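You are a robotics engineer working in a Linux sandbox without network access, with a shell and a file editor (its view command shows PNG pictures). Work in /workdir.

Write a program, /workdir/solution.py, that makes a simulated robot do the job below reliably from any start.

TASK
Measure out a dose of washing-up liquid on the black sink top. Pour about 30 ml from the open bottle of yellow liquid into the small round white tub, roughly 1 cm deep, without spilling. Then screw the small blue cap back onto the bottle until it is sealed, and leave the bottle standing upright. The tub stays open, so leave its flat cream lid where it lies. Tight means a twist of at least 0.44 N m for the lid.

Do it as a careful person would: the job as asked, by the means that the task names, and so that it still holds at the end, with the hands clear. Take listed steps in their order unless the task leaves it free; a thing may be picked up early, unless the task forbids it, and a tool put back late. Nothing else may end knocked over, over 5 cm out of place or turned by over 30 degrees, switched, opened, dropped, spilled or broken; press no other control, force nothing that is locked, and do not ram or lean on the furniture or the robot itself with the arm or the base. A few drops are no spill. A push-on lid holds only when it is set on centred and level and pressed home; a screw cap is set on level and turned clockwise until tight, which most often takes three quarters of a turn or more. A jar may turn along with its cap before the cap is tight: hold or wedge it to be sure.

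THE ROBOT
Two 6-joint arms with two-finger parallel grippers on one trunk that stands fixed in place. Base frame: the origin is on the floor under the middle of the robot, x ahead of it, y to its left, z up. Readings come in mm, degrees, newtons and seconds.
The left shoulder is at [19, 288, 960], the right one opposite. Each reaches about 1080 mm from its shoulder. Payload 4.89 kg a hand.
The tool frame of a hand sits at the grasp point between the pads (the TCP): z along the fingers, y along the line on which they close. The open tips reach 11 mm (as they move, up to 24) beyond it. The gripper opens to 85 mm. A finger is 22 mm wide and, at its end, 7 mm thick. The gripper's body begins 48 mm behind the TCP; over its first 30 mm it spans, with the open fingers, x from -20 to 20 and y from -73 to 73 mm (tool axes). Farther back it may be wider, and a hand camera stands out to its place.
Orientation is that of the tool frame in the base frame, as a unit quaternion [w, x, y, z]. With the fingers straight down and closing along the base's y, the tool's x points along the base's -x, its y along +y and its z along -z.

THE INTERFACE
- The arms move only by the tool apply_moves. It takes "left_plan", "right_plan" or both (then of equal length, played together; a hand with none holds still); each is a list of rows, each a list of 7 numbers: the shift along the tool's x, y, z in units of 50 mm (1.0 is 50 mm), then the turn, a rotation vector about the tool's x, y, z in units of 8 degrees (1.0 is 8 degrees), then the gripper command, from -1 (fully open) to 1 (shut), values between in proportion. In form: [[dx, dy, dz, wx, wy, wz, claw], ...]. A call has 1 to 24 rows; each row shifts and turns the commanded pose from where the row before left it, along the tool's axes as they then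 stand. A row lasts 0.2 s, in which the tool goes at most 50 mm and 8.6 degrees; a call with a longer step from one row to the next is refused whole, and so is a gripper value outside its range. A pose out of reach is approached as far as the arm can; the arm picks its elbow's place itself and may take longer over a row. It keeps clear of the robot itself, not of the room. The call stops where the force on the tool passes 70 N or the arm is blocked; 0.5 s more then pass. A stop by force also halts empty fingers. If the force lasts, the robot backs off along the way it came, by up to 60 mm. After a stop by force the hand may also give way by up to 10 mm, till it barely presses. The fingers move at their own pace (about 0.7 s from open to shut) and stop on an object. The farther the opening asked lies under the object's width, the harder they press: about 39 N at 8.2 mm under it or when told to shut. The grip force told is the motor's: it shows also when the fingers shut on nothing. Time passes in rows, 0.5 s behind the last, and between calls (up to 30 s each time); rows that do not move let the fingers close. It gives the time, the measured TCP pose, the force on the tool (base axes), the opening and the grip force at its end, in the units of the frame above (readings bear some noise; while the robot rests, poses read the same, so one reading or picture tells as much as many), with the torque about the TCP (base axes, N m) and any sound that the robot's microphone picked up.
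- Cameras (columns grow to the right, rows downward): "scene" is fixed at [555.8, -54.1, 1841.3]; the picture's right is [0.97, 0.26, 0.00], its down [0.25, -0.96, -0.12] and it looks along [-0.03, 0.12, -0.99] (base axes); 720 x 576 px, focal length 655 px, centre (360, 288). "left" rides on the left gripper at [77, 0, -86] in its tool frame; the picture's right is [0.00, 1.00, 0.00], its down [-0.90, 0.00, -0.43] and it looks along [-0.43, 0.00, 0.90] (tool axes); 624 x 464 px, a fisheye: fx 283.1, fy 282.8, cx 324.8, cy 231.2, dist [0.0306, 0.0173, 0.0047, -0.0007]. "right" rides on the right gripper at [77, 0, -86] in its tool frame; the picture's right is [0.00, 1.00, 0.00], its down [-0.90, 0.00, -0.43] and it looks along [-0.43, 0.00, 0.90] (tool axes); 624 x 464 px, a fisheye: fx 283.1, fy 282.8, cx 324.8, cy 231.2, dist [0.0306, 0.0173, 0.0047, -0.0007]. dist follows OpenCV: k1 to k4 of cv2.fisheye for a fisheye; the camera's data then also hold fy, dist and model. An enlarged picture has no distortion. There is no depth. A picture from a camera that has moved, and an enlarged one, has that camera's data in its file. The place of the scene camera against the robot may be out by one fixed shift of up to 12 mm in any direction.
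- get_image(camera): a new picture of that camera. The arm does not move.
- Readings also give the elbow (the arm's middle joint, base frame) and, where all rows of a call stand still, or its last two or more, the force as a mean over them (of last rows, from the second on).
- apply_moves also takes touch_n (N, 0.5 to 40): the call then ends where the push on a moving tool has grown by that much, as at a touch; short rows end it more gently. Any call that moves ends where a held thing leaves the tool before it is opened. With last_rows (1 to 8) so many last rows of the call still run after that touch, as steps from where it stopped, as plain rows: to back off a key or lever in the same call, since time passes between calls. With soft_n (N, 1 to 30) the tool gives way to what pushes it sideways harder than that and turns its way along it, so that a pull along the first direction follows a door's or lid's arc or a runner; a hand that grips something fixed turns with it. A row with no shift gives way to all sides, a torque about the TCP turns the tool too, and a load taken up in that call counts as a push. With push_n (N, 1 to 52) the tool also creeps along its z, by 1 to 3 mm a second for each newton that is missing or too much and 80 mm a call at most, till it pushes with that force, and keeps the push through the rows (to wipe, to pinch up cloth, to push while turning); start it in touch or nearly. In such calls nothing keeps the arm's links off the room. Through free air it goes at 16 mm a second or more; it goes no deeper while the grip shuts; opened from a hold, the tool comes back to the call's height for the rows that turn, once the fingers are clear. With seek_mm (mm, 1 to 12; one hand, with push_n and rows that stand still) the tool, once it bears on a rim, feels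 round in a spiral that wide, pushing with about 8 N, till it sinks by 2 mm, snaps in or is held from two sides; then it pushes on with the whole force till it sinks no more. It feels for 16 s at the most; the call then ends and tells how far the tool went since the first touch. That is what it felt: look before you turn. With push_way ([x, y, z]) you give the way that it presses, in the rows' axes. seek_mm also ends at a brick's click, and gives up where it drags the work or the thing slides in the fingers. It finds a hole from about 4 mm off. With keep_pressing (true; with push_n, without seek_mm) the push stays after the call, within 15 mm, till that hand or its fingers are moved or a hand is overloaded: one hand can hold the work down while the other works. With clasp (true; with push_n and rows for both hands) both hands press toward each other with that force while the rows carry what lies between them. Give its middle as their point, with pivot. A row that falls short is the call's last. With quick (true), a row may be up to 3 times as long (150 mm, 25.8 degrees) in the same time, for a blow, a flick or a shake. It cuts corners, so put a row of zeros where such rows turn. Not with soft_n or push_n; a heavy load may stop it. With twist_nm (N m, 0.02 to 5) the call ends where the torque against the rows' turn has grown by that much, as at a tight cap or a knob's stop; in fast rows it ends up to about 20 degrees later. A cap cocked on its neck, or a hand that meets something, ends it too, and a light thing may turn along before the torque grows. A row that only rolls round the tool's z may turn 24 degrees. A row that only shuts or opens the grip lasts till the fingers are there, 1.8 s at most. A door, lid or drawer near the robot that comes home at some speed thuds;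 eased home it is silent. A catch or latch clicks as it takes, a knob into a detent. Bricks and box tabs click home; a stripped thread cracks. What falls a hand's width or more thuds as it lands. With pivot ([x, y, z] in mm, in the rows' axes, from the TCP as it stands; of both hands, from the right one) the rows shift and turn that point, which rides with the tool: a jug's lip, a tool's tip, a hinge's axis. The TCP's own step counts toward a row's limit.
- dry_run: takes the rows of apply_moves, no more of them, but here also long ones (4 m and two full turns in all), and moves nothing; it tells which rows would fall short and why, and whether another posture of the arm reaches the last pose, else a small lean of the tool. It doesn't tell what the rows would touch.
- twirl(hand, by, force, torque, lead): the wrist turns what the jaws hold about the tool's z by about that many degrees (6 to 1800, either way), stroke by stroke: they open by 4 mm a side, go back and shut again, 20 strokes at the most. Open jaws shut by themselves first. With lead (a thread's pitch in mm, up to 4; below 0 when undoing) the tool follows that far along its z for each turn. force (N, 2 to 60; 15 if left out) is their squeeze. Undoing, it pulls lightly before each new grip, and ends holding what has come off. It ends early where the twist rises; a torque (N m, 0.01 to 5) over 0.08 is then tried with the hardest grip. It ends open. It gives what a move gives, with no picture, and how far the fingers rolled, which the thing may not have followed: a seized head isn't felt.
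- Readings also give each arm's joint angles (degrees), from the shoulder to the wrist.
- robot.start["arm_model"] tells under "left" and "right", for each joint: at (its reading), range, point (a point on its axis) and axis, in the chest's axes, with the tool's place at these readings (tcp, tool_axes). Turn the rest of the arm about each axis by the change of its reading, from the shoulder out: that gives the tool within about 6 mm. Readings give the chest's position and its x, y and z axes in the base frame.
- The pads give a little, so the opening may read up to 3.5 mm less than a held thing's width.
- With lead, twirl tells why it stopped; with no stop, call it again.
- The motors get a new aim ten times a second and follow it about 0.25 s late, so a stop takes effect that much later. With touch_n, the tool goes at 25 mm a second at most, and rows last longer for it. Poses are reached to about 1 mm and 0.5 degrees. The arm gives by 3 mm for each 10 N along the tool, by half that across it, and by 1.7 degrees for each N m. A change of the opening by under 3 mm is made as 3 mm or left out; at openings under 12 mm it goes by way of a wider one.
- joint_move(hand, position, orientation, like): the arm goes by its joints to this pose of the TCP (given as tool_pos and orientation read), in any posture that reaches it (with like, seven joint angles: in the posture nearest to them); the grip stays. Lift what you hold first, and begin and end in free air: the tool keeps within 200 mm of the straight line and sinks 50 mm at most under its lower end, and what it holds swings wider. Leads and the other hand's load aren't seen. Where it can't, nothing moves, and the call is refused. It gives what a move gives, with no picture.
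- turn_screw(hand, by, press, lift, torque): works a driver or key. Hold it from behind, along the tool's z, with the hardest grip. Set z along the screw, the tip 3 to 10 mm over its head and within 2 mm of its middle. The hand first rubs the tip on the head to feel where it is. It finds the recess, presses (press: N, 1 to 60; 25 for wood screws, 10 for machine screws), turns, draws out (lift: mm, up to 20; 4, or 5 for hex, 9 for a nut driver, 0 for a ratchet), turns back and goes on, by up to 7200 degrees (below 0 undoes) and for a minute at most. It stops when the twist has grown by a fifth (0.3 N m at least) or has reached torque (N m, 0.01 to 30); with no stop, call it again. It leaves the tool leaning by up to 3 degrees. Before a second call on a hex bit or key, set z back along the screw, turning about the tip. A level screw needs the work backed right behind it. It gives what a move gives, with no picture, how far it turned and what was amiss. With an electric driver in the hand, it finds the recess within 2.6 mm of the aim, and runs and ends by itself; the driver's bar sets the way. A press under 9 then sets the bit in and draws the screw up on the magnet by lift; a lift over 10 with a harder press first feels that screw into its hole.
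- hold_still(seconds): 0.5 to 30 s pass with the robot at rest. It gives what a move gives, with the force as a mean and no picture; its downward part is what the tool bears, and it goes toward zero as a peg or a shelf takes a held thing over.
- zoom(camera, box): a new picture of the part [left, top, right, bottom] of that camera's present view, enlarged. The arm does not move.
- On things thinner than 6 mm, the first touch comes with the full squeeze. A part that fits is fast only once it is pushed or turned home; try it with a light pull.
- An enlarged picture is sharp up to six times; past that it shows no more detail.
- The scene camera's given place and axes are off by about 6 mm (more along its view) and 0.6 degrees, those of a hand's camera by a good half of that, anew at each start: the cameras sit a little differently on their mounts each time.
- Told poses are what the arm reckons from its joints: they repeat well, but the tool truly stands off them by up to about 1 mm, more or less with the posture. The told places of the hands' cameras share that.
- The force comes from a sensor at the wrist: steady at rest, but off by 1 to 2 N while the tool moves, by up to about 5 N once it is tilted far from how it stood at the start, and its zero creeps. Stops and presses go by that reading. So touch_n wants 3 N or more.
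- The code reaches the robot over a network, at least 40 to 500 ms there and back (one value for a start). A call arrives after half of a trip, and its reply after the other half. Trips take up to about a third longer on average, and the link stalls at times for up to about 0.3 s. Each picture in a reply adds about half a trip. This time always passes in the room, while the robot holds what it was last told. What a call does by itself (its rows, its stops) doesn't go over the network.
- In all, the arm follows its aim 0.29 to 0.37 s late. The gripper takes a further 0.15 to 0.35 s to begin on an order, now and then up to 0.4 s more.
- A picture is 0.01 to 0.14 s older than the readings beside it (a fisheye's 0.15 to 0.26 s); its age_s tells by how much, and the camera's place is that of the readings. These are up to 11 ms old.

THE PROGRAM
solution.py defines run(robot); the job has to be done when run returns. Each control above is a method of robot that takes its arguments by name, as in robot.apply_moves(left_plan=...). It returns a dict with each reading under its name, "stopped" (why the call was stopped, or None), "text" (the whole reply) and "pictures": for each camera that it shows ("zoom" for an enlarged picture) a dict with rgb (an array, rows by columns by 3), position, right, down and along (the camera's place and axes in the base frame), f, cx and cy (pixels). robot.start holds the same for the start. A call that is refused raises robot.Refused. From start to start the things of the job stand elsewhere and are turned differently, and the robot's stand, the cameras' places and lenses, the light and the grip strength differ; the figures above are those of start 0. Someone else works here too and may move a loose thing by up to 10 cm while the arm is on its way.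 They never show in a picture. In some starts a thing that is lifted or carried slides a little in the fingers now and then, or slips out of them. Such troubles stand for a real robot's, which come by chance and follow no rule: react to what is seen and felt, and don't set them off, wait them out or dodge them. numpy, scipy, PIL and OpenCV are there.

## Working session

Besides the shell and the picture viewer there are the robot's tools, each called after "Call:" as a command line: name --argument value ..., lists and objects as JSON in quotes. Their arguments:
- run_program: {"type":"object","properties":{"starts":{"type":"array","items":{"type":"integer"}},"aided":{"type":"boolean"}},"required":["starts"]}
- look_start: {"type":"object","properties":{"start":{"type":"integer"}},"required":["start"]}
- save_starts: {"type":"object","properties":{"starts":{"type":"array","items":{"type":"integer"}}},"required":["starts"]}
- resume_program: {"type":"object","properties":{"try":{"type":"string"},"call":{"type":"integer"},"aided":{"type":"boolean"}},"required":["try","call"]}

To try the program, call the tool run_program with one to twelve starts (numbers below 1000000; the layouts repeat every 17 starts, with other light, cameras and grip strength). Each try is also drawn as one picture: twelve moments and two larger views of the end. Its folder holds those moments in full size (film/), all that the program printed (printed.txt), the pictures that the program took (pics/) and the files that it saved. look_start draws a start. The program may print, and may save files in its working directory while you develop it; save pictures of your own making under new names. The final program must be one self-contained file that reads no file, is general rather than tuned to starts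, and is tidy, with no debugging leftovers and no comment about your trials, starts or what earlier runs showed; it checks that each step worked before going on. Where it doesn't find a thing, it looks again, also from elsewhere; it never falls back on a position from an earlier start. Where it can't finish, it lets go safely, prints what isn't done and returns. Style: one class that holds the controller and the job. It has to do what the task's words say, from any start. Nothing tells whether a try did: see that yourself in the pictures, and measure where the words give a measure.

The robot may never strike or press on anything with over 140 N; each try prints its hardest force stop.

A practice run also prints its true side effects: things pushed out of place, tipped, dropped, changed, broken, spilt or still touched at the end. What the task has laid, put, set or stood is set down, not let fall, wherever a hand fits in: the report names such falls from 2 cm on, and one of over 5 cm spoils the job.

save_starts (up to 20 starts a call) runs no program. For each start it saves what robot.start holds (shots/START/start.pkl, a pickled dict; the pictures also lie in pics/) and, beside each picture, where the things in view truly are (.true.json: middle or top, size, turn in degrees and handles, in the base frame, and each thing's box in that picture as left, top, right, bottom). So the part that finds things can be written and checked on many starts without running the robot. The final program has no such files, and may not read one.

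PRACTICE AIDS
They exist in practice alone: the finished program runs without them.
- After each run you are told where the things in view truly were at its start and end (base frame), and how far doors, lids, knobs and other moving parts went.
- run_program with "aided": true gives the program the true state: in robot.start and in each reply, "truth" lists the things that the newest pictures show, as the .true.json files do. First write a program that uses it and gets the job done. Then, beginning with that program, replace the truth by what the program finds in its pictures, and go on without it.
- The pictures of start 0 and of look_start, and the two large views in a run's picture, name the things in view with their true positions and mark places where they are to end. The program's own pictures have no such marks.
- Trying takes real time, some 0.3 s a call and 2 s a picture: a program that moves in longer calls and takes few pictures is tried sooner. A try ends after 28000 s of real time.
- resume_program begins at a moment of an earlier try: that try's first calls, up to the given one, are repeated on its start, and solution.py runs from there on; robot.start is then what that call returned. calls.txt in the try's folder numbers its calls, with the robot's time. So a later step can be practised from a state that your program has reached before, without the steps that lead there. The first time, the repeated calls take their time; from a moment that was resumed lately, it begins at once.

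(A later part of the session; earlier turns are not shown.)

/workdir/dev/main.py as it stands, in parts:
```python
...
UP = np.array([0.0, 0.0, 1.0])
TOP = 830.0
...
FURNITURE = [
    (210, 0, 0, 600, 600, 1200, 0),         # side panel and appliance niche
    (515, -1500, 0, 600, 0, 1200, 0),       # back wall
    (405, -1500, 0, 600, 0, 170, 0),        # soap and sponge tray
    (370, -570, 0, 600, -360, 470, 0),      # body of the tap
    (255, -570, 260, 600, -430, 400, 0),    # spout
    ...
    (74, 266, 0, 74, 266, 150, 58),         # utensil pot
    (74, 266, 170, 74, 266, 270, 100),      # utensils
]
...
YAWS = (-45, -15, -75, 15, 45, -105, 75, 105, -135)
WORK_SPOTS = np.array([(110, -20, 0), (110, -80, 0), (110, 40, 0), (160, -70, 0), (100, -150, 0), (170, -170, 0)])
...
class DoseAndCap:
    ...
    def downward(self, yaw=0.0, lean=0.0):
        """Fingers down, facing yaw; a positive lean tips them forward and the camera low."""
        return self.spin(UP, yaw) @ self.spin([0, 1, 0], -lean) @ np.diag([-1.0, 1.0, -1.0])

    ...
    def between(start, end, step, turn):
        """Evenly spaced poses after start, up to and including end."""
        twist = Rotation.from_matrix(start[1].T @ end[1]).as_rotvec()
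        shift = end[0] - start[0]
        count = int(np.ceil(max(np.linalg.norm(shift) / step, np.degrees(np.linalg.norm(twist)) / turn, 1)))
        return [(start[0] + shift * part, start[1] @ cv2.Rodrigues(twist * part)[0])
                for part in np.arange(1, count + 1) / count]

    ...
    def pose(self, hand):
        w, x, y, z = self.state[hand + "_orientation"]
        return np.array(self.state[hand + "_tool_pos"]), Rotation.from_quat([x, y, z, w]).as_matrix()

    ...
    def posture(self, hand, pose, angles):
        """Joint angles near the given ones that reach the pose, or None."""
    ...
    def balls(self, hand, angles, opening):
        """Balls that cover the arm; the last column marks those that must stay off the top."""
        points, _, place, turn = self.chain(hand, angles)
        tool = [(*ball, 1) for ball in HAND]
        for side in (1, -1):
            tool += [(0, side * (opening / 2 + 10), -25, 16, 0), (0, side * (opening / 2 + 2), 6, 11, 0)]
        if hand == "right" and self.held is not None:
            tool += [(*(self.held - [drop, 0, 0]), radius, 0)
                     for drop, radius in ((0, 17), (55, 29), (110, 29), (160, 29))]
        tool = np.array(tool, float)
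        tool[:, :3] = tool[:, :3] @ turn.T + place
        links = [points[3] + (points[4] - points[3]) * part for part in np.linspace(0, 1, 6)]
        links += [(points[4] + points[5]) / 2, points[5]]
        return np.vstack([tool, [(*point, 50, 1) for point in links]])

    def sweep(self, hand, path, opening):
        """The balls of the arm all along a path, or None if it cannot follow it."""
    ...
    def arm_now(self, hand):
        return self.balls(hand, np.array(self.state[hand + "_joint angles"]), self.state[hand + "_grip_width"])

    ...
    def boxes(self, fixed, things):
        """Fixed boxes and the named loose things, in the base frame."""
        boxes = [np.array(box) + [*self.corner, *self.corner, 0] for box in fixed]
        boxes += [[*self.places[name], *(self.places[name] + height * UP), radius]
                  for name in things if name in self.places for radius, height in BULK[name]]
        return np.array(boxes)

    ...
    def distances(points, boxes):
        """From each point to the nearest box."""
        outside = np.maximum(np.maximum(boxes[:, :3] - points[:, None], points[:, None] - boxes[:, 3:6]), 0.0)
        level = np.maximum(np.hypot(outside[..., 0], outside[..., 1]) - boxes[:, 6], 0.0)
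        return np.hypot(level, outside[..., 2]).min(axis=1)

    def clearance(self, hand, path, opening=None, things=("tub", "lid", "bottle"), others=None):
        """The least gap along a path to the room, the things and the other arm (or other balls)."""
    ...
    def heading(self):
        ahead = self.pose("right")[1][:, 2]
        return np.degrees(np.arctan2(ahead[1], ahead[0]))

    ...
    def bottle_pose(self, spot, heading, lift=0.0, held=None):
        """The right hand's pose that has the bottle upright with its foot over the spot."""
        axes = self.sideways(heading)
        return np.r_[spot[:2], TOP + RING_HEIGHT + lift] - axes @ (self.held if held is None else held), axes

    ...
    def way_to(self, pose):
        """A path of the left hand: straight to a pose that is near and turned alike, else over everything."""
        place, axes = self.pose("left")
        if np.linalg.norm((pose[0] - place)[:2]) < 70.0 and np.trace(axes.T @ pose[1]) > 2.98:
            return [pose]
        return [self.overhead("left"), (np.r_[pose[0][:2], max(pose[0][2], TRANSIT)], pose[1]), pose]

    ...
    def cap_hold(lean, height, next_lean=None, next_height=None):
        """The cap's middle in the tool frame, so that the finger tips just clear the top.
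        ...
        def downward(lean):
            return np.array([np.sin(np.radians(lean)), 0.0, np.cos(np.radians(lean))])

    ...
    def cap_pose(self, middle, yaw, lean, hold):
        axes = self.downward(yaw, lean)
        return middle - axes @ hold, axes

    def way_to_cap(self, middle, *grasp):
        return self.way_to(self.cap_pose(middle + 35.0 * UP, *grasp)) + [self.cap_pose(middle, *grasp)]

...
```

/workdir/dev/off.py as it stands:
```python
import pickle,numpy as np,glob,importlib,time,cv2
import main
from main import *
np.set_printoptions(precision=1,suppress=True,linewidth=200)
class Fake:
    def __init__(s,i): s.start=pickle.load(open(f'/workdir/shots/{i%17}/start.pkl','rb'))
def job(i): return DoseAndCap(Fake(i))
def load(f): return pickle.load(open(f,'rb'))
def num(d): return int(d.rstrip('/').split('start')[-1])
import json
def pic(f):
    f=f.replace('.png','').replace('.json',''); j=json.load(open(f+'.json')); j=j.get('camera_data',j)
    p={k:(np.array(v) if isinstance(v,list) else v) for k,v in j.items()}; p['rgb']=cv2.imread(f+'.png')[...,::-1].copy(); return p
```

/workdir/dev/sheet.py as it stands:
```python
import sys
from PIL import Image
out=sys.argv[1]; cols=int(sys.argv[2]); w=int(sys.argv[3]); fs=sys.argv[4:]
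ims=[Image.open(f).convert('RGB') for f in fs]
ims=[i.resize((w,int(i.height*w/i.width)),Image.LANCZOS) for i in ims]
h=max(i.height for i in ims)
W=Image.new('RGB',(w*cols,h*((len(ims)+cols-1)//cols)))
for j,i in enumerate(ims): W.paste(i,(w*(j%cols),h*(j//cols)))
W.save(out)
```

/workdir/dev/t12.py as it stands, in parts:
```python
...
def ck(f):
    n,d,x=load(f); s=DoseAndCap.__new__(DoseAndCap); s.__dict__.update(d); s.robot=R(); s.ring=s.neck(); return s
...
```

```bash
cd /workdir/dev; sed -n 800,1100p main.py; echo ------; cat spy.py; echo -----; cat build.py; echo ----; cat hook5.py; echo ----; cat t12.py
```

```text
            asked += portion
            steepest = self.tilt_for(volume - max(poured, 8.0) - portion, 7.0)
            self.tilt_to(heading, [min(self.tilt_for(volume - asked, 4.5), steepest)], turn=2.0)
            self.wait(portion / FLOW - 1.0)
            self.tilt_to(heading, [dry], turn=3.0)
            self.wait(3.0)
            poured = self.watch()
            if poured is None:
                self.right_bottle(heading)
                heading, poured = self.aim(dry)
        self.right_bottle(heading)
        if poured < DOSE - 3.0:
            raise RuntimeError("the dose is not seen in the tub")
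        return poured

    # ------------------------------------------------------------------ the cap

    def way_to(self, pose):
        """A path of the left hand: straight to a pose that is near and turned alike, else over everything."""
        place, axes = self.pose("left")
        if np.linalg.norm((pose[0] - place)[:2]) < 70.0 and np.trace(axes.T @ pose[1]) > 2.98:
            return [pose]
        return [self.overhead("left"), (np.r_[pose[0][:2], max(pose[0][2], TRANSIT)], pose[1]), pose]

    def go_left(self, poses):
        """Take the left hand to the first of these poses that has room; tells whether one had."""
        path = self.choose(map(self.way_to, poses), lambda path: self.clearance("left", path))
        if path is not None:
            self.move("left", path)
        return path is not None

    def over_neck(self, yaw=0.0):
        if not self.go_left([(self.ring + 55.0 * UP, self.downward(yaw))]):
            raise RuntimeError("there is no room over the bottle")
        return self.look_closely("left", self.ring + 8.0 * UP, 42.0)

    def locate_neck(self):
        """Look down on the ring from two sides, which gives both its place and the left camera's offset."""
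        self.ring, rows, sights = self.neck(), [], []
        for yaw in (30.0, -50.0):
            seen = self.fit_near(self.over_neck(yaw), RING, self.ring)
            if seen is None:
                raise RuntimeError("the bottle's neck is not seen")
            rows.append(np.column_stack([np.eye(3)[:, :2], -self.pose("left")[1]]))
            sights.append(seen - (TOP + RING_HEIGHT) * UP)
        solution = np.linalg.lstsq(np.vstack(rows), np.concatenate(sights), rcond=None)[0]
        self.ring = np.r_[solution[:2], TOP + RING_HEIGHT]
        self.camera_error["left"] += solution[2:]

    def cap_height(self, picture):
        """How high the cap sits over the ring, or None if the neck is bare."""
        ring = self.round_body(self.ring, RING)
        fits = []
        for outline in self.outlines(picture, self.cap_coloured(picture), 25):
            fits.append((self.fit(picture, outline, lambda lift: ring + 0.0 * lift, [0.0])[1], None))
            lift, misfit = self.fit(picture, outline, lambda lift: np.vstack(
                [ring, self.round_body(self.ring + lift * UP, CAP)]), [SEATED])
            fits.append((misfit, lift[0]))
        return min(fits, key=lambda entry: entry[0])[1] if fits else None

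    def sight_cap(self):
        """The loose cap's middle and axis (which may point either way) and their picture, or None."""
        guess = self.places["cap"] + 12.0 * UP
        picture, fits = self.look_closely("left", guess, 55.0), []
        for outline in self.outlines(picture, self.cap_coloured(picture), 15) if picture else []:
            middle, misfit = self.fit_standing(picture, outline, CAP, TOP + 8.0)
            if misfit > 5.0 or np.linalg.norm(middle - guess) > 45.0:
                continue
            fits.append((misfit, middle, UP))
            for turn in (0.0, 60.0, 120.0):
                (x, y, turn), misfit = self.fit(picture, outline, lambda lie: self.round_body(
                    np.r_[lie[:2], TOP + 16.0], CAP, self.bearing(lie[2])), np.r_[middle[:2], turn])
                fits.append((misfit, np.array([x, y, TOP + 16.0]), self.bearing(turn)))
        misfit, middle, axis = min(fits, key=lambda entry: entry[0], default=(np.inf, None, None))
        if misfit > 1.2:
            return None
        self.places["cap"] = np.r_[middle[:2], TOP]
        return middle, axis, picture

    def closed_end(self, middle, axis, picture):
        """The way from the cap's middle to its closed top; the open end shows a dark hollow."""
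        facing = axis * np.sign(axis @ (picture["position"] - middle))
        radii = (3.0, 6.0, 9.0, 14.2, 15.0)
        face = self.round_body(middle, [(8.0, radius) for radius in radii], facing).reshape(len(radii), -1, 3)
        light = self.sample(picture, face)[..., 1:].mean(axis=2)
        return -facing if np.median(light[:3]) < 0.7 * np.median(light[3:].max(axis=0)) else facing

    def inspect_cap(self):
        """The loose cap's middle and the way to its closed top, or None if there is no room to look."""
        def view(yaw, back):
            return self.places["cap"] + 95.0 * UP - back * self.bearing(yaw), self.downward(yaw)

        for _ in range(4):
            if "cap" not in self.places and not self.survey("cap"):
                break
            if not self.go_left(view(yaw, back) for back in (0.0, 60.0) for yaw in YAWS):
                return None
            sight = self.sight_cap()
            if sight is not None and sight[1][2] < 0.5:
                if not self.go_left(view(yaw, back) for back in (60.0, 20.0, 110.0) for yaw in self.yaws_along(sight[1])):
                    return None
                sight = self.sight_cap()
            if sight is not None:
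                return sight[0], self.closed_end(*sight)
            del self.places["cap"]
        raise RuntimeError("the cap is not seen on the top")

    @staticmethod
    def yaws_along(axis, step=180):
        """The yaws that go with a level axis, nearest to straight ahead first."""
        yaws = np.degrees(np.arctan2(axis[1], axis[0])) + np.arange(0, 360, step)
        return sorted((yaws + 180.0) % 360.0 - 180.0, key=abs)

    @staticmethod
    def cap_hold(lean, height, next_lean=None, next_height=None):
        """The cap's middle in the tool frame, so that the finger tips just clear the top.

        For a quarter turn they must clear it at both leans; otherwise the cap lies under the tips.
        """
        def downward(lean):
            return np.array([np.sin(np.radians(lean)), 0.0, np.cos(np.radians(lean))])

        def depth(lean, height):
            return (np.abs(downward(lean)) @ [11.0, 0.0, TIP] + 2.5 - height) * downward(lean)

        if next_lean is None:
            return depth(lean, height) + TIP * downward(lean + 90.0)[2] * downward(lean + 90.0)
        return depth(lean, height) + depth(next_lean, next_height)

    def cap_pose(self, middle, yaw, lean, hold):
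        axes = self.downward(yaw, lean)
        return middle - axes @ hold, axes

    def way_to_cap(self, middle, *grasp):
        return self.way_to(self.cap_pose(middle + 35.0 * UP, *grasp)) + [self.cap_pose(middle, *grasp)]

    def pick_cap(self, middle, *grasp):
        """Look once more from close by, then grip the cap; tells whether it is held."""
        self.grip("left", CAP_OPENING)
        self.move("left", self.way_to_cap(middle, *grasp)[:-1])
        sight = self.sight_cap()
        if sight is None or np.linalg.norm((sight[0] - middle)[:2]) > 15.0:
            return False
        middle = np.r_[sight[0][:2], middle[2]]
        self.move("left", self.way_to_cap(middle, *grasp), step=12.0)
        return 12.0 < self.grip("left", 0.0) < 35.0

    def carry_cap(self, path):
        """Tells whether the cap is still in the fingers at the path's end."""
        return not self.attempt("left", path, step=15.0, turn=5.0) and self.state["left_grip_width"] > 12.0

    def release_cap(self):
        self.grip("left", CAP_OPENING)
        self.move("left", [self.shifted("left", 40.0 * UP)], step=15.0)

    def shift_cap(self, middle, top):
        """Give the cap a quarter turn toward upright, or else lay it where there is more room.

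        Tells whether there was a way to.
        """
        height, flat = middle[2] - TOP, abs(top[2]) > 0.5
        turns = []
        if top[2] < 0.5:
            for lean, next_lean in ((35.0, -55.0), (-55.0, 35.0)):
                hold = self.cap_hold(lean, height, next_lean, 24.0 - height)
                yaws = YAWS if flat else self.yaws_along(-lean * top, 360)
                turns += [((yaw, lean, hold), next_lean, 24.0 - height) for yaw in yaws]
        moves = [((yaw, lean, self.cap_hold(lean, height)), lean, height)
                 for lean in (0.0, 15.0, -15.0, 30.0, -30.0) for yaw in (YAWS if flat else self.yaws_along(top, 90))]
        spots = self.corner + WORK_SPOTS
        spots = spots[self.distances(spots, self.boxes([SINK], ("tub", "lid"))) > 50.0]

        def ways(options, far):
            for grasp, next_lean, next_height in options:
                there = self.way_to_cap(middle, *grasp)
                if self.clearance("left", there, CAP_OPENING) < 3.0:
                    continue
                for spot in spots[np.linalg.norm(spots - middle, axis=1) > far]:
                    for yaw in YAWS[:4]:
                        yield grasp, there, [self.cap_pose(middle + 35.0 * UP, *grasp)] + [
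                            self.cap_pose(spot + (next_height + lift) * UP, yaw, next_lean, grasp[2])
                            for lift in (35.0, 4.0)]

        for options, far in ((turns, 0.0), (moves, 25.0)):
            way = self.choose(ways(options, far), lambda way: self.clearance("left", way[1] + way[2], CAP_OPENING))
            if way is not None:
                grasp, _, onward = way
                if self.pick_cap(middle, *grasp) and self.carry_cap(onward):
                    self.attempt("left", [self.shifted("left", -6.0 * UP)], step=2.0, touch_n=4.0)
                    self.places["cap"] = np.r_[(self.pose("left")[0] + self.pose("left")[1] @ grasp[2])[:2], TOP]
                self.release_cap()
                return True
        return False

    def bring_cap(self, middle):
        """Carry the upright cap, low for as long as can be, to the neck; tells whether there was a way to."""
        hold = self.cap_hold(0.0, 8.0)
        gap = (middle - self.ring) * [1.0, 1.0, 0.0]
        beside = np.r_[self.ring[:2], middle[2] + 30.0] + gap * min(110.0 / np.linalg.norm(gap), 1.0)
        over = self.ring + 76.0 * UP

        def onward(yaw):
            return [self.cap_pose(place, turn, 0.0, hold) for place, turn in (
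                (middle + 30.0 * UP, yaw), (beside, yaw), (np.r_[beside[:2], over[2]], yaw), (over, np.clip(yaw, -50, 30)))]

        yaw = self.choose(YAWS, lambda yaw: self.clearance(
            "left", self.way_to_cap(middle, yaw, 0.0, hold) + onward(yaw), CAP_OPENING))
        if yaw is None:
            return False
        if self.pick_cap(middle, yaw, 0.0, hold) and self.carry_cap(onward(yaw)):
            self.seat_cap(hold)
        self.release_cap()
        return True

    def seat_cap(self, hold):
        """See how the cap sits in the fingers, centre it over the neck and lower it on."""
        place, axes = self.pose("left")
        guess = place + axes @ hold
        middle = self.fit_near(self.look_closely("left", guess, 30.0), CAP, guess)
        offset = place - (guess if middle is None else middle)
        del self.places["cap"]
        if not self.carry_cap([(self.ring + (ON_RIM + 5.0) * UP + offset, axes)]):
            return
        self.attempt("left", [(self.ring + (SEATED - 3.0) * UP + offset, axes)], step=3.0, touch_n=4.0)
        if (self.pose("left")[0] - offset - self.ring)[2] > SEATED + 4.0:
            self.attempt("left", [self.pose("left")], push_n=8.0, seek_mm=5.0)

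    def screw(self):
        """Turn the cap on the neck until the twist says that it is tight; tells whether it did."""
        self.grip("left", CAP_OPENING)
        self.move("left", [(self.ring + (SEATED + 17.0) * UP, self.pose("left")[1])], step=10.0)
        self.state = self.robot.twirl(hand="left", by=720, lead=3.0, torque=TORQUE)
        tight = "rose to the torque" in self.state["text"]
        self.release_cap()
        return tight

    def make_room(self):
        """Stand the bottle farther from the loose cap."""
        self.park_left()
        self.stand_bottle(np.array([[*(self.places["cap"] + lift * UP), 120.0] for lift in (60.0, 200.0)]))
        self.locate_neck()

    def close_bottle(self):
        """Bring the cap, in whatever way it lies, onto the neck and screw it tight."""
        self.stand_bottle()
        self.locate_neck()
        height = None
        for _ in range(14):
            if height is not None:
                tight = self.screw()
                height = self.cap_height(self.over_neck())
                if tight and height is not None and abs(height - TIGHT) < 1.5:
                    return
                continue
            lie = self.inspect_cap()
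            if lie is not None and lie[1][2] > 0.5 and self.bring_cap(lie[0]):
                height = self.cap_height(self.over_neck())
            elif lie is None or not self.shift_cap(*lie):
                self.make_room()
        raise RuntimeError("the cap could not be screwed tight")
------


import pickle, base64, zlib, time
np.set_printoptions(precision=1,suppress=True,linewidth=200)
class Spy:
    def __init__(s,r):
        s.r=r; s.start=r.start; s.Refused=r.Refused; s.T={}; s.see(r.start); s.n=0
    def see(s,o):
        for t in o.get('truth',[]) or []:
            n=t['name']
            if n=='lid' and t['size'][0]<40: n='cap'
            s.T[n]=t
        return o
    def __getattr__(s,k):
        f=getattr(s.r,k)
        def g(**kw):
            s.n+=1
            return s.see(f(**kw))
        return g
def checkpoint(s,name,**extra):
    d={k:v for k,v in s.__dict__.items() if k!='robot' and not callable(v)}
    d['mounts']={h:dict(m,rgb=np.zeros_like(m['rgb'])) for h,m in d['mounts'].items()}
    d['state']={k:v for k,v in d['state'].items() if k!='pictures'}
    pickle.dump((s.robot.n,d,extra),open(f'ck_{name}.pkl','wb'))
def restore(robot):
    n,d,extra=pickle.loads(zlib.decompress(base64.b64decode(CK)))
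    s=DoseAndCap.__new__(DoseAndCap); s.__dict__.update(d); s.robot=Spy(robot); s.robot.n=n
    return s,extra
-----
import sys,base64,zlib,pickle
out=open('/workdir/dev/main.py').read()+open('/workdir/dev/spy.py').read()
if len(sys.argv)>2:
    b=open(sys.argv[2],'rb').read(); print('resume at call',pickle.loads(b)[0])
    out+='CK=%r\n'%base64.b64encode(zlib.compress(b,9)).decode()
out+=open('/workdir/dev/'+sys.argv[1]).read()
open('/workdir/solution.py','w').write(out); compile(out,'solution.py','exec')
----
def run(robot):
    robot=Spy(robot); s=DoseAndCap(robot); T=robot.T; t0=time.time()
    s.move('right',[(np.array([400,-250,1200.]),s.downward())])
    s.survey('bottle','tub')
    s.park_left(); s.ready_right(); s.take_bottle()
    V0=s.measure_volume(); print('V %.1f'%V0,'cam',s.camera_error['right'],s.held)
    checkpoint(s,'taken',V=V0)
    w=s.watch; log=[]
    def watch():
        d=w(); R=s.pose('right')[1]; log.append('%.0fs %.1f:%s'%(s.state['t'],np.degrees(np.arccos(R[2,0])),'-' if d is None else '%.1f'%d)); return d
    s.watch=watch
    try: s.dose()
    finally: print('hd %.0f'%s.heading(),s.held,' | '.join(log))
    checkpoint(s,'dosed',V=V0)
    s.stand_bottle(); checkpoint(s,'stood',V=V0)
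    try: print('poured %.1f'%(V0-s.measure_volume()),s.held)
    except RuntimeError as e: print(e)
    print('calls',robot.n,'real %.0f'%(time.time()-t0))
----
from off import *
import copy
class R:
    def dry_run(s,**k): return {'text':''}
def ck(f):
    n,d,x=load(f); s=DoseAndCap.__new__(DoseAndCap); s.__dict__.update(d); s.robot=R(); s.ring=s.neck(); return s
if __name__=='__main__':
  for st in (14,5,11):
    s=ck(f'../runs/020_start{st}/ck_stood.pkl'); print(st,s.corner,s.ring-s.corner,s.heading(),{k:v-s.corner for k,v in s.places.items()})
    print(' neck',[round(s.clearance('left',s.way_to((s.ring+55*UP,s.downward(y))))) for y in (30,0,-50)])
    m=s.places['cap']+8*UP; hold=s.cap_hold(0,8)
    f=lambda g: '%.0f'%g
    print(' pick',[f(s.clearance('left',s.way_to_cap(m,y,0,hold),52)) for y in YAWS])
    for l,n in ((35,-55),(-55,35)):
        hold=s.cap_hold(l,8,n,16)
        for sp in WORK_SPOTS[:4]:
            m=s.corner+sp+8*UP; print(' turn',l,sp,hold,[f(s.clearance('left',s.way_to_cap(m,y,l,hold)+[s.cap_pose(m+8*UP,y,n,hold)],52)) for y in YAWS])
```

```bash
cd /workdir/dev; cat off.py; cat > t13.py <<'E'
from t12 import *
def why(s,path,opening=52):
    b=s.sweep('left',path,opening)
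    if b is None: return 'IK'
    n=len(s.arm_now('left'))
    res=[]
    g=(b[:,2]-b[:,3]-TOP); g[b[:,4]==0]=1e9; i=g.argmin(); res.append((g[i],'top',i%n,i//n,len(b)//n))
    bx=s.boxes(FURNITURE,('tub','lid','bottle'))
    for k,x in enumerate(bx):
        g=s.distances(b[:,:3],x[None])-b[:,3]; i=g.argmin(); res.append((g[i],'box%d'%k,i%n,i//n,len(b)//n))
    o=s.arm_now('right'); d=np.linalg.norm(b[:,None,:3]-o[None,:,:3],axis=2)-b[:,None,3]-o[None,:,3]
    i,j=np.unravel_index(d.argmin(),d.shape); res.append((d[i,j],'R%d'%j,i%n,i//n,len(b)//n))
    res.sort(); return ' '.join('%.0f:%s/b%d@%d/%d'%r for r in res[:2])
if __name__=='__main__':
    s=ck('../runs/020_start14/ck_stood.pkl'); print(s.corner,s.ring-s.corner,s.heading(),{k:v-s.corner for k,v in s.places.items()})
    print(s.arm_now('right')[:,:4]-[*s.corner,0])
    for y in (30,0,-50): print('neck',y,why(s,s.way_to((s.ring+55*UP,s.downward(y)))))
    m=s.places['cap']+8*UP; hold=s.cap_hold(0,8)
    for y in YAWS: print('pick',y,why(s,s.way_to_cap(m,y,0,hold)))
    for l,n in ((35,-55),(-55,35)):
        hold=s.cap_hold(l,8,n,16)
        for sp in WORK_SPOTS[:1]:
            m=s.corner+sp+8*UP
            for y in YAWS: print(' turn',l,sp,y,why(s,s.way_to_cap(m,y,l,hold)+[s.cap_pose(m+8*UP,y,n,hold)]))
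E
python t13.py
```

```text
import pickle,numpy as np,glob,importlib,time,cv2
import main
from main import *
np.set_printoptions(precision=1,suppress=True,linewidth=200)
class Fake:
    def __init__(s,i): s.start=pickle.load(open(f'/workdir/shots/{i%17}/start.pkl','rb'))
def job(i): return DoseAndCap(Fake(i))
def load(f): return pickle.load(open(f,'rb'))
def num(d): return int(d.rstrip('/').split('start')[-1])
import json
def pic(f):
    f=f.replace('.png','').replace('.json',''); j=json.load(open(f+'.json')); j=j.get('camera_data',j)
    p={k:(np.array(v) if isinstance(v,list) else v) for k,v in j.items()}; p['rgb']=cv2.imread(f+'.png')[...,::-1].copy(); return p
[478. 178. 830.] [ 195.4 -149.2  191. ] 30.097884339881315 {'lid': array([ 295.2, -233.9,    0. ]), 'tub': array([  56., -304.,    0.]), 'cap': array([ 93. , -13.9,   0. ])}
[[ 167.8 -216.7  104.6   28. ]
 [ 122.7 -138.8  104.4   28. ]
 [ 108.9 -198.8  104.4   42. ]
 [ 116.5 -194.2  182.4   30. ]
 [ 117.6 -193.8   74.4   24. ]
 [  52.6 -231.4  104.3   42. ]
 [  -9.7 -267.5  104.2   55. ]
 [ 197.3 -191.9  104.6   16. ]
 [ 220.1 -169.4  104.7   11. ]
 [ 158.9 -125.5  104.5   16. ]
 [ 189.7 -116.9  104.5   11. ]
 [ 194.7 -148.9  191.    17. ]
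 [ 194.9 -148.9  136.    29. ]
 [ 195.  -149.    81.    29. ]
 [ 195.1 -149.    31.    29. ]
 [-207.5 -495.7  484.8   50. ]
 [-157.6 -473.2  428.7   50. ]
 [-107.6 -450.8  372.6   50. ]
 [ -57.7 -428.4  316.5   50. ]
 [  -7.7 -405.9  260.4   50. ]
 [  42.2 -383.5  204.3   50. ]
 [  16.2 -325.5  204.3   50. ]
 [  -9.9 -267.6  204.3   50. ]]
neck 30 10:box0/b16@10/11 28:R11/b8@10/11
neck 0 10:box0/b16@10/11 28:R11/b8@10/11
neck -50 10:box0/b16@10/11 28:R11/b10@10/11
pick -45 -7:box7/b16@11/12 53:R1/b4@11/12
pick -15 -7:box7/b16@11/12 37:R1/b1@11/12
pick -75 -7:box7/b16@11/12 46:box0/b0@11/12
pick 15 -7:box7/b16@11/12 29:R1/b1@11/12
pick 45 -7:box7/b16@11/12 38:R1/b1@11/12
pick -105 -7:box7/b16@12/13 50:box0/b0@12/13
pick 75 -7:box7/b16@11/12 14:R1/b3@11/12
pick 105 -7:box7/b16@12/13 -5:R1/b3@12/13
pick -135 -7:box7/b16@13/14 32:box0/b3@13/14
 turn 35 [110 -20   0] -45 -36:R12/b5@17/18 -29:box0/b16@16/18
 turn 35 [110 -20   0] -15 -50:box0/b16@16/18 -7:box7/b16@14/18
 turn 35 [110 -20   0] -75 -47:box7/b16@13/18 -41:R1/b2@17/18
 turn 35 [110 -20   0] 15 -55:box0/b6@16/18 -16:box7/b14@17/18
 turn 35 [110 -20   0] 45 -55:box0/b6@16/18 -50:box7/b16@16/18
 turn 35 [110 -20   0] -105 -50:box7/b16@12/18 -37:R5/b6@17/18
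 turn 35 [110 -20   0] 75 -50:box7/b16@15/18 -15:R3/b6@12/18
 turn 35 [110 -20   0] 105 -50:box7/b16@15/18 -36:R1/b3@11/18
 turn 35 [110 -20   0] -135 -55:box0/b6@7/19 -50:box7/b16@13/19
 turn -55 [110 -20   0] -45 -37:R12/b5@12/18 -31:box0/b16@5/18
 turn -55 [110 -20   0] -15 IK
 turn -55 [110 -20   0] -75 -49:box7/b16@16/18 -38:R1/b2@11/18
 turn -55 [110 -20   0] 15 -55:box0/b6@5/18 -16:box7/b16@14/18
 turn -55 [110 -20   0] 45 -55:box0/b6@5/18 -50:box7/b16@13/18
 turn -55 [110 -20   0] -105 -50:box7/b16@16/18 -37:R5/b6@12/18
 turn -55 [110 -20   0] 75 -50:box7/b16@11/18 -16:R3/b6@17/18
 turn -55 [110 -20   0] 105 -55:box7/b6@10/18 -38:R1/b3@16/18
 turn -55 [110 -20   0] -135 -55:box0/b6@19/20 -50:box7/b16@19/20
```

View /workdir/start0/pics/000_scene.png

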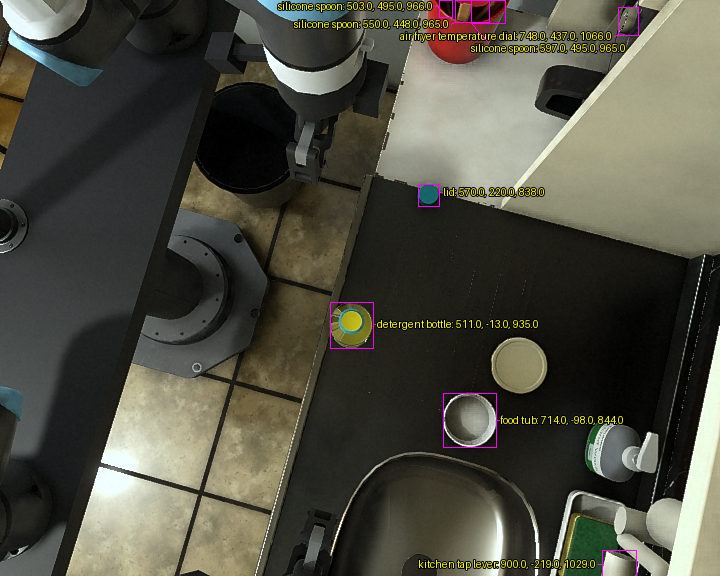

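```bash
cd /workdir/dev; python - <<'E'
import json,glob
for i in (0,3,7,11,14):
    seen={}
    for f in sorted(glob.glob(f'/workdir/shots/{i}/pics/*.true.json')):
        j=json.load(open(f)); L=j if isinstance(j,list) else j.get('things',j)
        for t in L:
            key=(t['name'],tuple(t.get('middle',t.get('top',[]))))
            seen[key]=t
    print(i)
    for k,t in seen.items():
        if any(w in t['name'] for w in ('spoon','pot','utensil','spatula','holder')) or (t['name']=='lid'): print('  ',{a:b for a,b in t.items() if a not in('box',)})
E
```

```text
0
   {'name': 'silicone spoon', 'centre': [597.0, 495.0, 965.0], 'size': [269.0, 52.0, 11.0], 'yaw': 0.0, 'tilt': 105, 'foot_top_z': [834.0, 1097.0]}
   {'name': 'lid', 'centre': [570.0, 220.0, 838.0], 'size': [32.0, 32.0, 16.0], 'yaw': -90.0, 'tilt': 0, 'foot_top_z': [830.0, 846.0]}
3
7
   {'name': 'silicone spoon', 'centre': [550.0, 490.0, 961.0], 'size': [269.0, 52.0, 11.0], 'yaw': 89.0, 'tilt': 111, 'foot_top_z': [834.0, 1089.0]}
   {'name': 'lid', 'centre': [570.0, 170.0, 838.0], 'size': [32.0, 32.0, 16.0], 'yaw': -90.0, 'tilt': 0, 'foot_top_z': [830.0, 846.0]}
   {'name': 'utensil pot', 'centre': [550.0, 445.0, 898.0], 'size': [116.0, 116.0, 135.0], 'yaw': -90.0, 'tilt': 0, 'foot_top_z': [830.0, 965.0]}
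11
   {'name': 'silicone spoon', 'centre': [600.0, 490.0, 961.0], 'size': [269.0, 52.0, 11.0], 'yaw': 89.0, 'tilt': 111, 'foot_top_z': [834.0, 1089.0]}
   {'name': 'utensil pot', 'centre': [600.0, 445.0, 898.0], 'size': [116.0, 116.0, 135.0], 'yaw': -90.0, 'tilt': 0, 'foot_top_z': [830.0, 965.0]}
   {'name': 'lid', 'centre': [620.0, 170.0, 838.0], 'size': [32.0, 32.0, 16.0], 'yaw': -90.0, 'tilt': 0, 'foot_top_z': [830.0, 846.0]}
14
   {'name': 'silicone spoon', 'centre': [550.0, 490.0, 961.0], 'size': [269.0, 52.0, 11.0], 'yaw': 89.0, 'tilt': 111, 'foot_top_z': [834.0, 1089.0]}
   {'name': 'lid', 'centre': [570.0, 170.0, 838.0], 'size': [32.0, 32.0, 16.0], 'yaw': -90.0, 'tilt': 0, 'foot_top_z': [830.0, 846.0]}
   {'name': 'utensil pot', 'centre': [550.0, 445.0, 898.0], 'size': [116.0, 116.0, 135.0], 'yaw': -90.0, 'tilt': 0, 'foot_top_z': [830.0, 965.0]}
```

View /workdir/start0/pics/000_left.png

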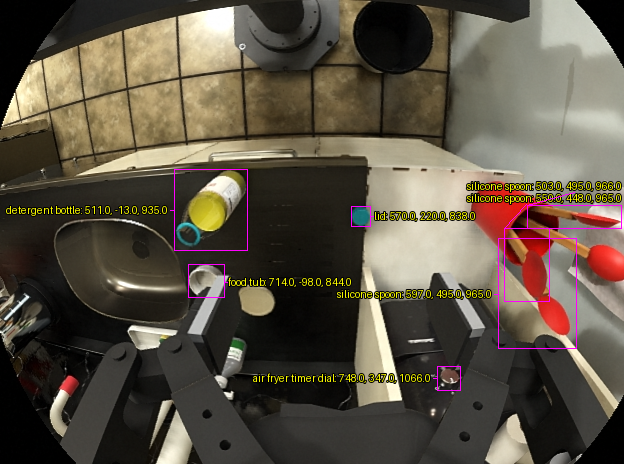

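```bash
cd /workdir/dev; cat > t14.py <<'E'
from t13 import *
for st in (14,5,11):
    s=ck(f'../runs/020_start{st}/ck_stood.pkl'); m=s.places['cap']+8*UP
    for yaw,lean in ((0,0),(-45,10),(-90,-10),(-90,-15),(0,10),(0,15),(0,-10)):
        b=s.sweep('left',s.way_to_cap(m,yaw,lean,s.cap_hold(lean,8)),52); n=len(s.arm_now('left'))
        print(st,s.corner,yaw,lean,b[-n:][[6,15,16,17,18],:3].round()-s.corner.round(),why(s,s.way_to_cap(m,yaw,lean,s.cap_hold(lean,8)))) if st==14 and (yaw,lean)==(0,0) else print(st,yaw,lean,b[-n:][16,:3]-s.corner,why(s,s.way_to_cap(m,yaw,lean,s.cap_hold(lean,8))))
E
python t14.py; ls ../runs/007_start7/film ../runs/007_start7/pics; cat ../runs/007_start7/calls.txt | cut -c1-100 | tail -25
```

```text
14 [478. 178. 830.] 0 0 [[ 93. -14. 268.]
 [-34. 146. 319.]
 [ 24. 132. 268.]
 [ 10.  71. 268.]
 [ -4.   9. 268.]] -7:box7/b16@11/12 31:R1/b1@11/12
14 -45 10 [-14.2 161.4 251.6] -13:box7/b16@11/12 62:top/b1@11/12
14 -90 -10 [ 36.1  91.2 271.3] 29:box7/b16@11/12 29:R1/b4@11/12
14 -90 -15 [ 42.   70.5 270.9] 20:R1/b4@12/13 48:box7/b16@12/13
14 0 10 [-17.5 133.4 249.1] 11:box7/b16@11/12 37:R1/b1@11/12
14 0 15 [-36.7 133.7 236.8] 23:box7/b16@11/12 41:R1/b1@11/12
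14 0 -10 [ 69.3 130.9 283. ] -12:box7/b16@11/12 17:box0/b6@11/12
5 0 0 [  9.5 124.2 268.1] 6:box7/b16@11/12 32:R1/b1@11/12
5 -45 10 [-30.2 151.6 252.9] 5:box7/b16@11/12 62:top/b1@11/12
5 -90 -10 [ 21.8  84.8 269.6] 30:R1/b4@11/12 39:box7/b16@11/12
5 -90 -15 [ 27.9  64.9 268.4] 21:R1/b4@11/12 52:box0/b0@11/12
5 0 10 [-33.5 125.  248.7] 27:box7/b16@11/12 38:R1/b1@11/12
5 0 15 [-53.4 125.2 236.2] 40:box7/b16@11/12 42:R1/b1@11/12
5 0 -10 [ 55.8 123.2 283.2] -4:box7/b16@11/12 17:box0/b6@11/12
11 0 0 [ 26.5 130.2 268. ] -6:box7/b16@12/13 30:R1/b1@12/13
11 -45 10 [-11.6 159.3 251.8] -13:box7/b16@12/13 62:top/b1@12/13
11 -90 -10 [ 37.4  89.  270.7] 28:R1/b4@12/13 31:box7/b16@12/13
11 -90 -15 [ 42.8  68.4 270. ] 19:R1/b4@12/13 48:box0/b0@12/13
11 0 10 [-15.8 131.1 248.9] 12:box7/b16@12/13 36:R1/b1@12/13
11 0 15 [-35.3 131.3 236.6] 23:box7/b16@12/13 40:R1/b1@12/13
11 0 -10 [ 72.  128.9 283. ] -11:box7/b16@12/13 12:box0/b6@12/13
../runs/007_start7/film:
00_0s.png
01_7s.png
02_13s.png
03_19s.png
04_25s.png
05_33s.png
06_45s.png
07_50s.png
08_56s.png
09_61s.png
10_94s.png
11_94s.png

../runs/007_start7/pics:
000_left.json
000_left.png
000_right.json
000_right.png
000_scene.json
000_scene.png
003_right.json
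003_right.png
007_right.json
007_right.png
010_right.json
010_right.png
012_right.json
012_right.png
016_right.json
016_right.png
018_right.json
018_right.png
021_right.json
021_right.png
023_right.json
023_right.png
026_right.json
026_right.png
028_left.json
028_left.png
031_right.json
031_right.png
034_right.json
034_right.png
037_left.json
037_left.png
041_left.json
041_left.png
043_left.json
043_left.png
046_left.json
046_left.png
048_left.json
048_left.png
051_left.json
051_left.png
052_right.json
052_right.png
054_right.json
054_right.png
055_left.json
055_left.png
058_right.json
058_right.png
059_left.json
059_left.png
24 39.1 s apply_moves
25 39.3 s get_image
26 44.6 s apply_moves
27 44.8 s get_image
28 46.5 s apply_moves
29 48.0 s apply_moves
30 48.2 s get_image
31 50.0 s apply_moves
32 51.8 s apply_moves
33 52.0 s get_image
34 53.4 s apply_moves
35 53.6 s get_image
36 55.5 s apply_moves
37 55.7 s get_image
38 57.9 s apply_moves
39 58.1 s get_image
40 60.6 s apply_moves
41 60.8 s get_image
42 61.2 s get_image
43 64.8 s apply_moves
44 65.0 s get_image
45 65.4 s get_image
46 93.6 s twirl
47 93.7 s get_image
48 94.1 s get_image
```

```bash
cd /workdir/dev; python sheet.py ../pics/a.png 2 640 ../runs/007_start7/film/06_45s.png ../runs/007_start7/film/07_50s.png ../runs/007_start7/film/08_56s.png ../runs/007_start7/film/09_61s.png; ls ../pics/a.png
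```

```text
../pics/a.png
```

View /workdir/pics/a.png

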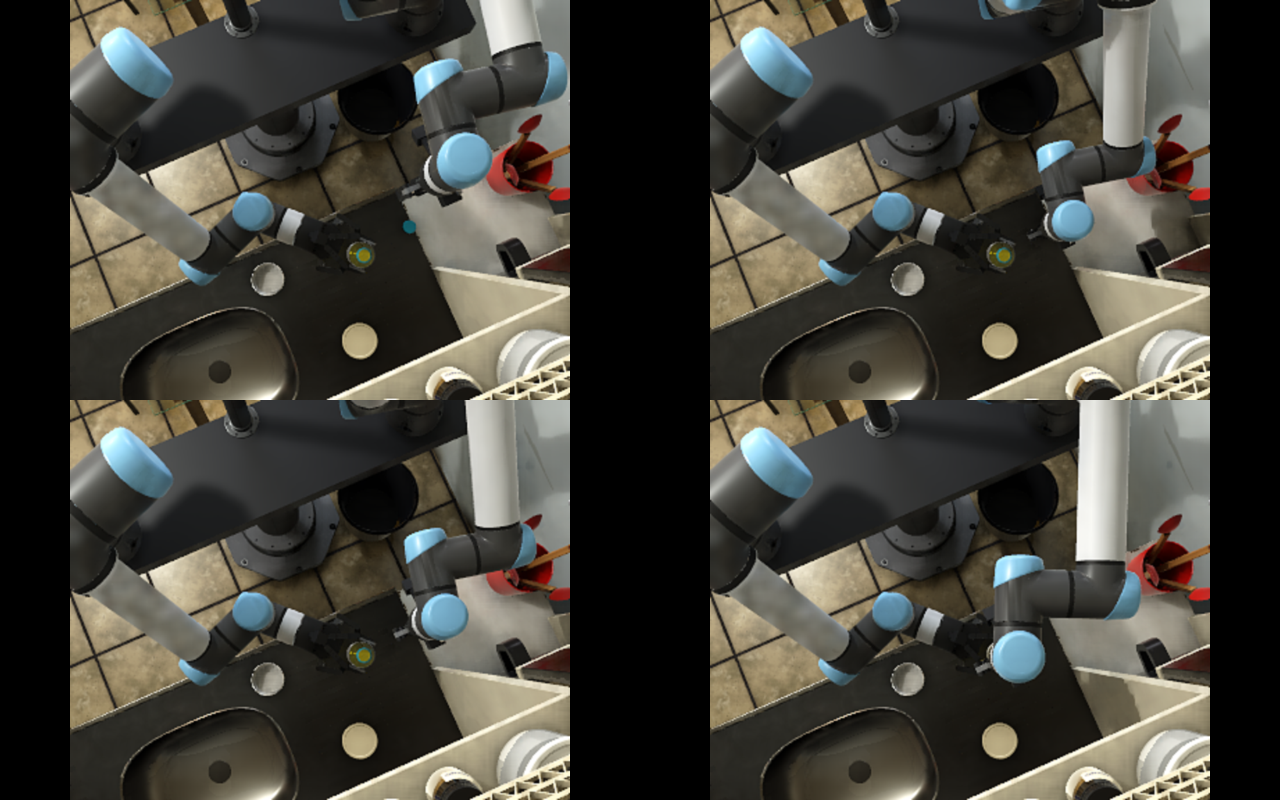

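```bash
cd /workdir/dev; python - <<'E'
s=open('main.py').read()
s=s.replace("""        links += [(points[4] + points[5]) / 2, points[5]]
        return np.vstack([tool, [(*point, 50, 1) for point in links]])""","""        links += [points[4] + (points[5] - points[4]) * part for part in (-0.2, 0.5, 1.0)]
        return np.vstack([tool, [(*point, 48, 1) for point in links]])""")
s=s.replace("(74, 266, 170, 74, 266, 270, 100),      # utensils","(74, 266, 170, 74, 266, 268, 92),       # utensils")
open('main.py','w').write(s)
E
cat > t15.py <<'E'
from t13 import *
import sys
s=ck('../runs/020_start14/ck_stood.pkl'); print(s.arms['left']['range'], s.state['left_joint angles'])
def put(s,spot,heading):
    a=np.array(s.state['right_joint angles']); p=s.pose('right'); goal=s.bottle_pose(s.corner+spot,heading)
    for q in s.between(p,goal,30,10): a=s.posture('right',q,a)
    s.state=dict(s.state,**{'right_joint angles':a}); s.ring=s.corner+spot+191*UP
print('neck map (x cols 100..250)')
for y in range(-110,-290,-30):
    print(y,[round(s.clearance('left',s.way_to((s.corner+[x,y,191+33],s.downward(0))),others=np.zeros((0,5)))) for x in range(100,251,30)])
put(s,np.array([180,-190,0]),30)
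m=s.places['cap']+8*UP
print('pick')
for lean in (0,10,-10,15,-15,20,-20):
    print(lean,[round(max(-99,s.clearance('left',s.way_to_cap(m,y,lean,s.cap_hold(lean,8)),52))) for y in range(-150,151,30)])
E
python t15.py
```

```text
[[-170.  170.]
 [ -95.  112.]
 [   0.    0.]
 [   2.  164.]
 [ -66.  273.]
 [-170.  170.]
 [-175.  175.]] [-2.3, -19.5, 0.0, 93.1, 73.8, 90.1, -2.4]
neck map (x cols 100..250)
-110 [98, 71, 44, 17, -11, -39]
-140 [90, 64, 37, 10, -18, -45]
-170 [83, 56, 30, 3, -24, -48]
-200 [77, 51, 25, 0, -22, -28]
-230 [78, 54, 32, 13, -1, -23]Traceback (most recent call last):
  File "/workdir/dev/t15.py", line 10, in <module>
    print(y,[round(s.clearance('left',s.way_to((s.corner+[x,y,191+33],s.downward(0))),others=np.zeros((0,5)))) for x in range(100,251,30)])
             ~~~~~^^^^^^^^^^^^^^^^^^^^^^^^^^^^^^^^^^^^^^^^^^^^^^^^^^^^^^^^^^^^^^^^^^^^^^^^^^^^^^^^^^^^^^^^^^^^
OverflowError: cannot convert float infinity to integer
```

```bash
cd /workdir/dev; sed -i 's/print(y,\[round(s.clearance(\(.*\))) for x in/print(y,[round(max(-99,s.clearance(\1))) for x in/' t15.py; python t15.py
```

```text
[[-170.  170.]
 [ -95.  112.]
 [   0.    0.]
 [   2.  164.]
 [ -66.  273.]
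 [-170.  170.]
 [-175.  175.]] [-2.3, -19.5, 0.0, 93.1, 73.8, 90.1, -2.4]
neck map (x cols 100..250)
-110 [98, 71, 44, 17, -11, -39]
-140 [90, 64, 37, 10, -18, -45]
-170 [83, 56, 30, 3, -24, -48]
-200 [77, 51, 25, 0, -22, -28]
-230 [78, 54, 32, 13, -1, -23]
-260 [86, 66, 48, 27, 8, -99]
pick
0 [-23, -23, -23, -23, -23, -23, -23, -23, -23, -23, -23]
10 [-37, -44, -48, -33, -16, -2, 8, 14, 11, 7, -6]
-10 [8, 14, 14, 7, -6, -24, -37, -44, -48, -33, -16]
15 [-34, -43, -48, -30, -7, 10, 23, 32, 3, 14, 8]
-15 [23, 32, 33, 26, 7, -19, -34, -43, -48, -30, -7]
20 [-32, -45, -48, -23, 4, 23, 38, 40, -3, 9, 16]
-20 [38, 50, 46, 37, 16, -25, -32, -45, -48, -23, 4]
```

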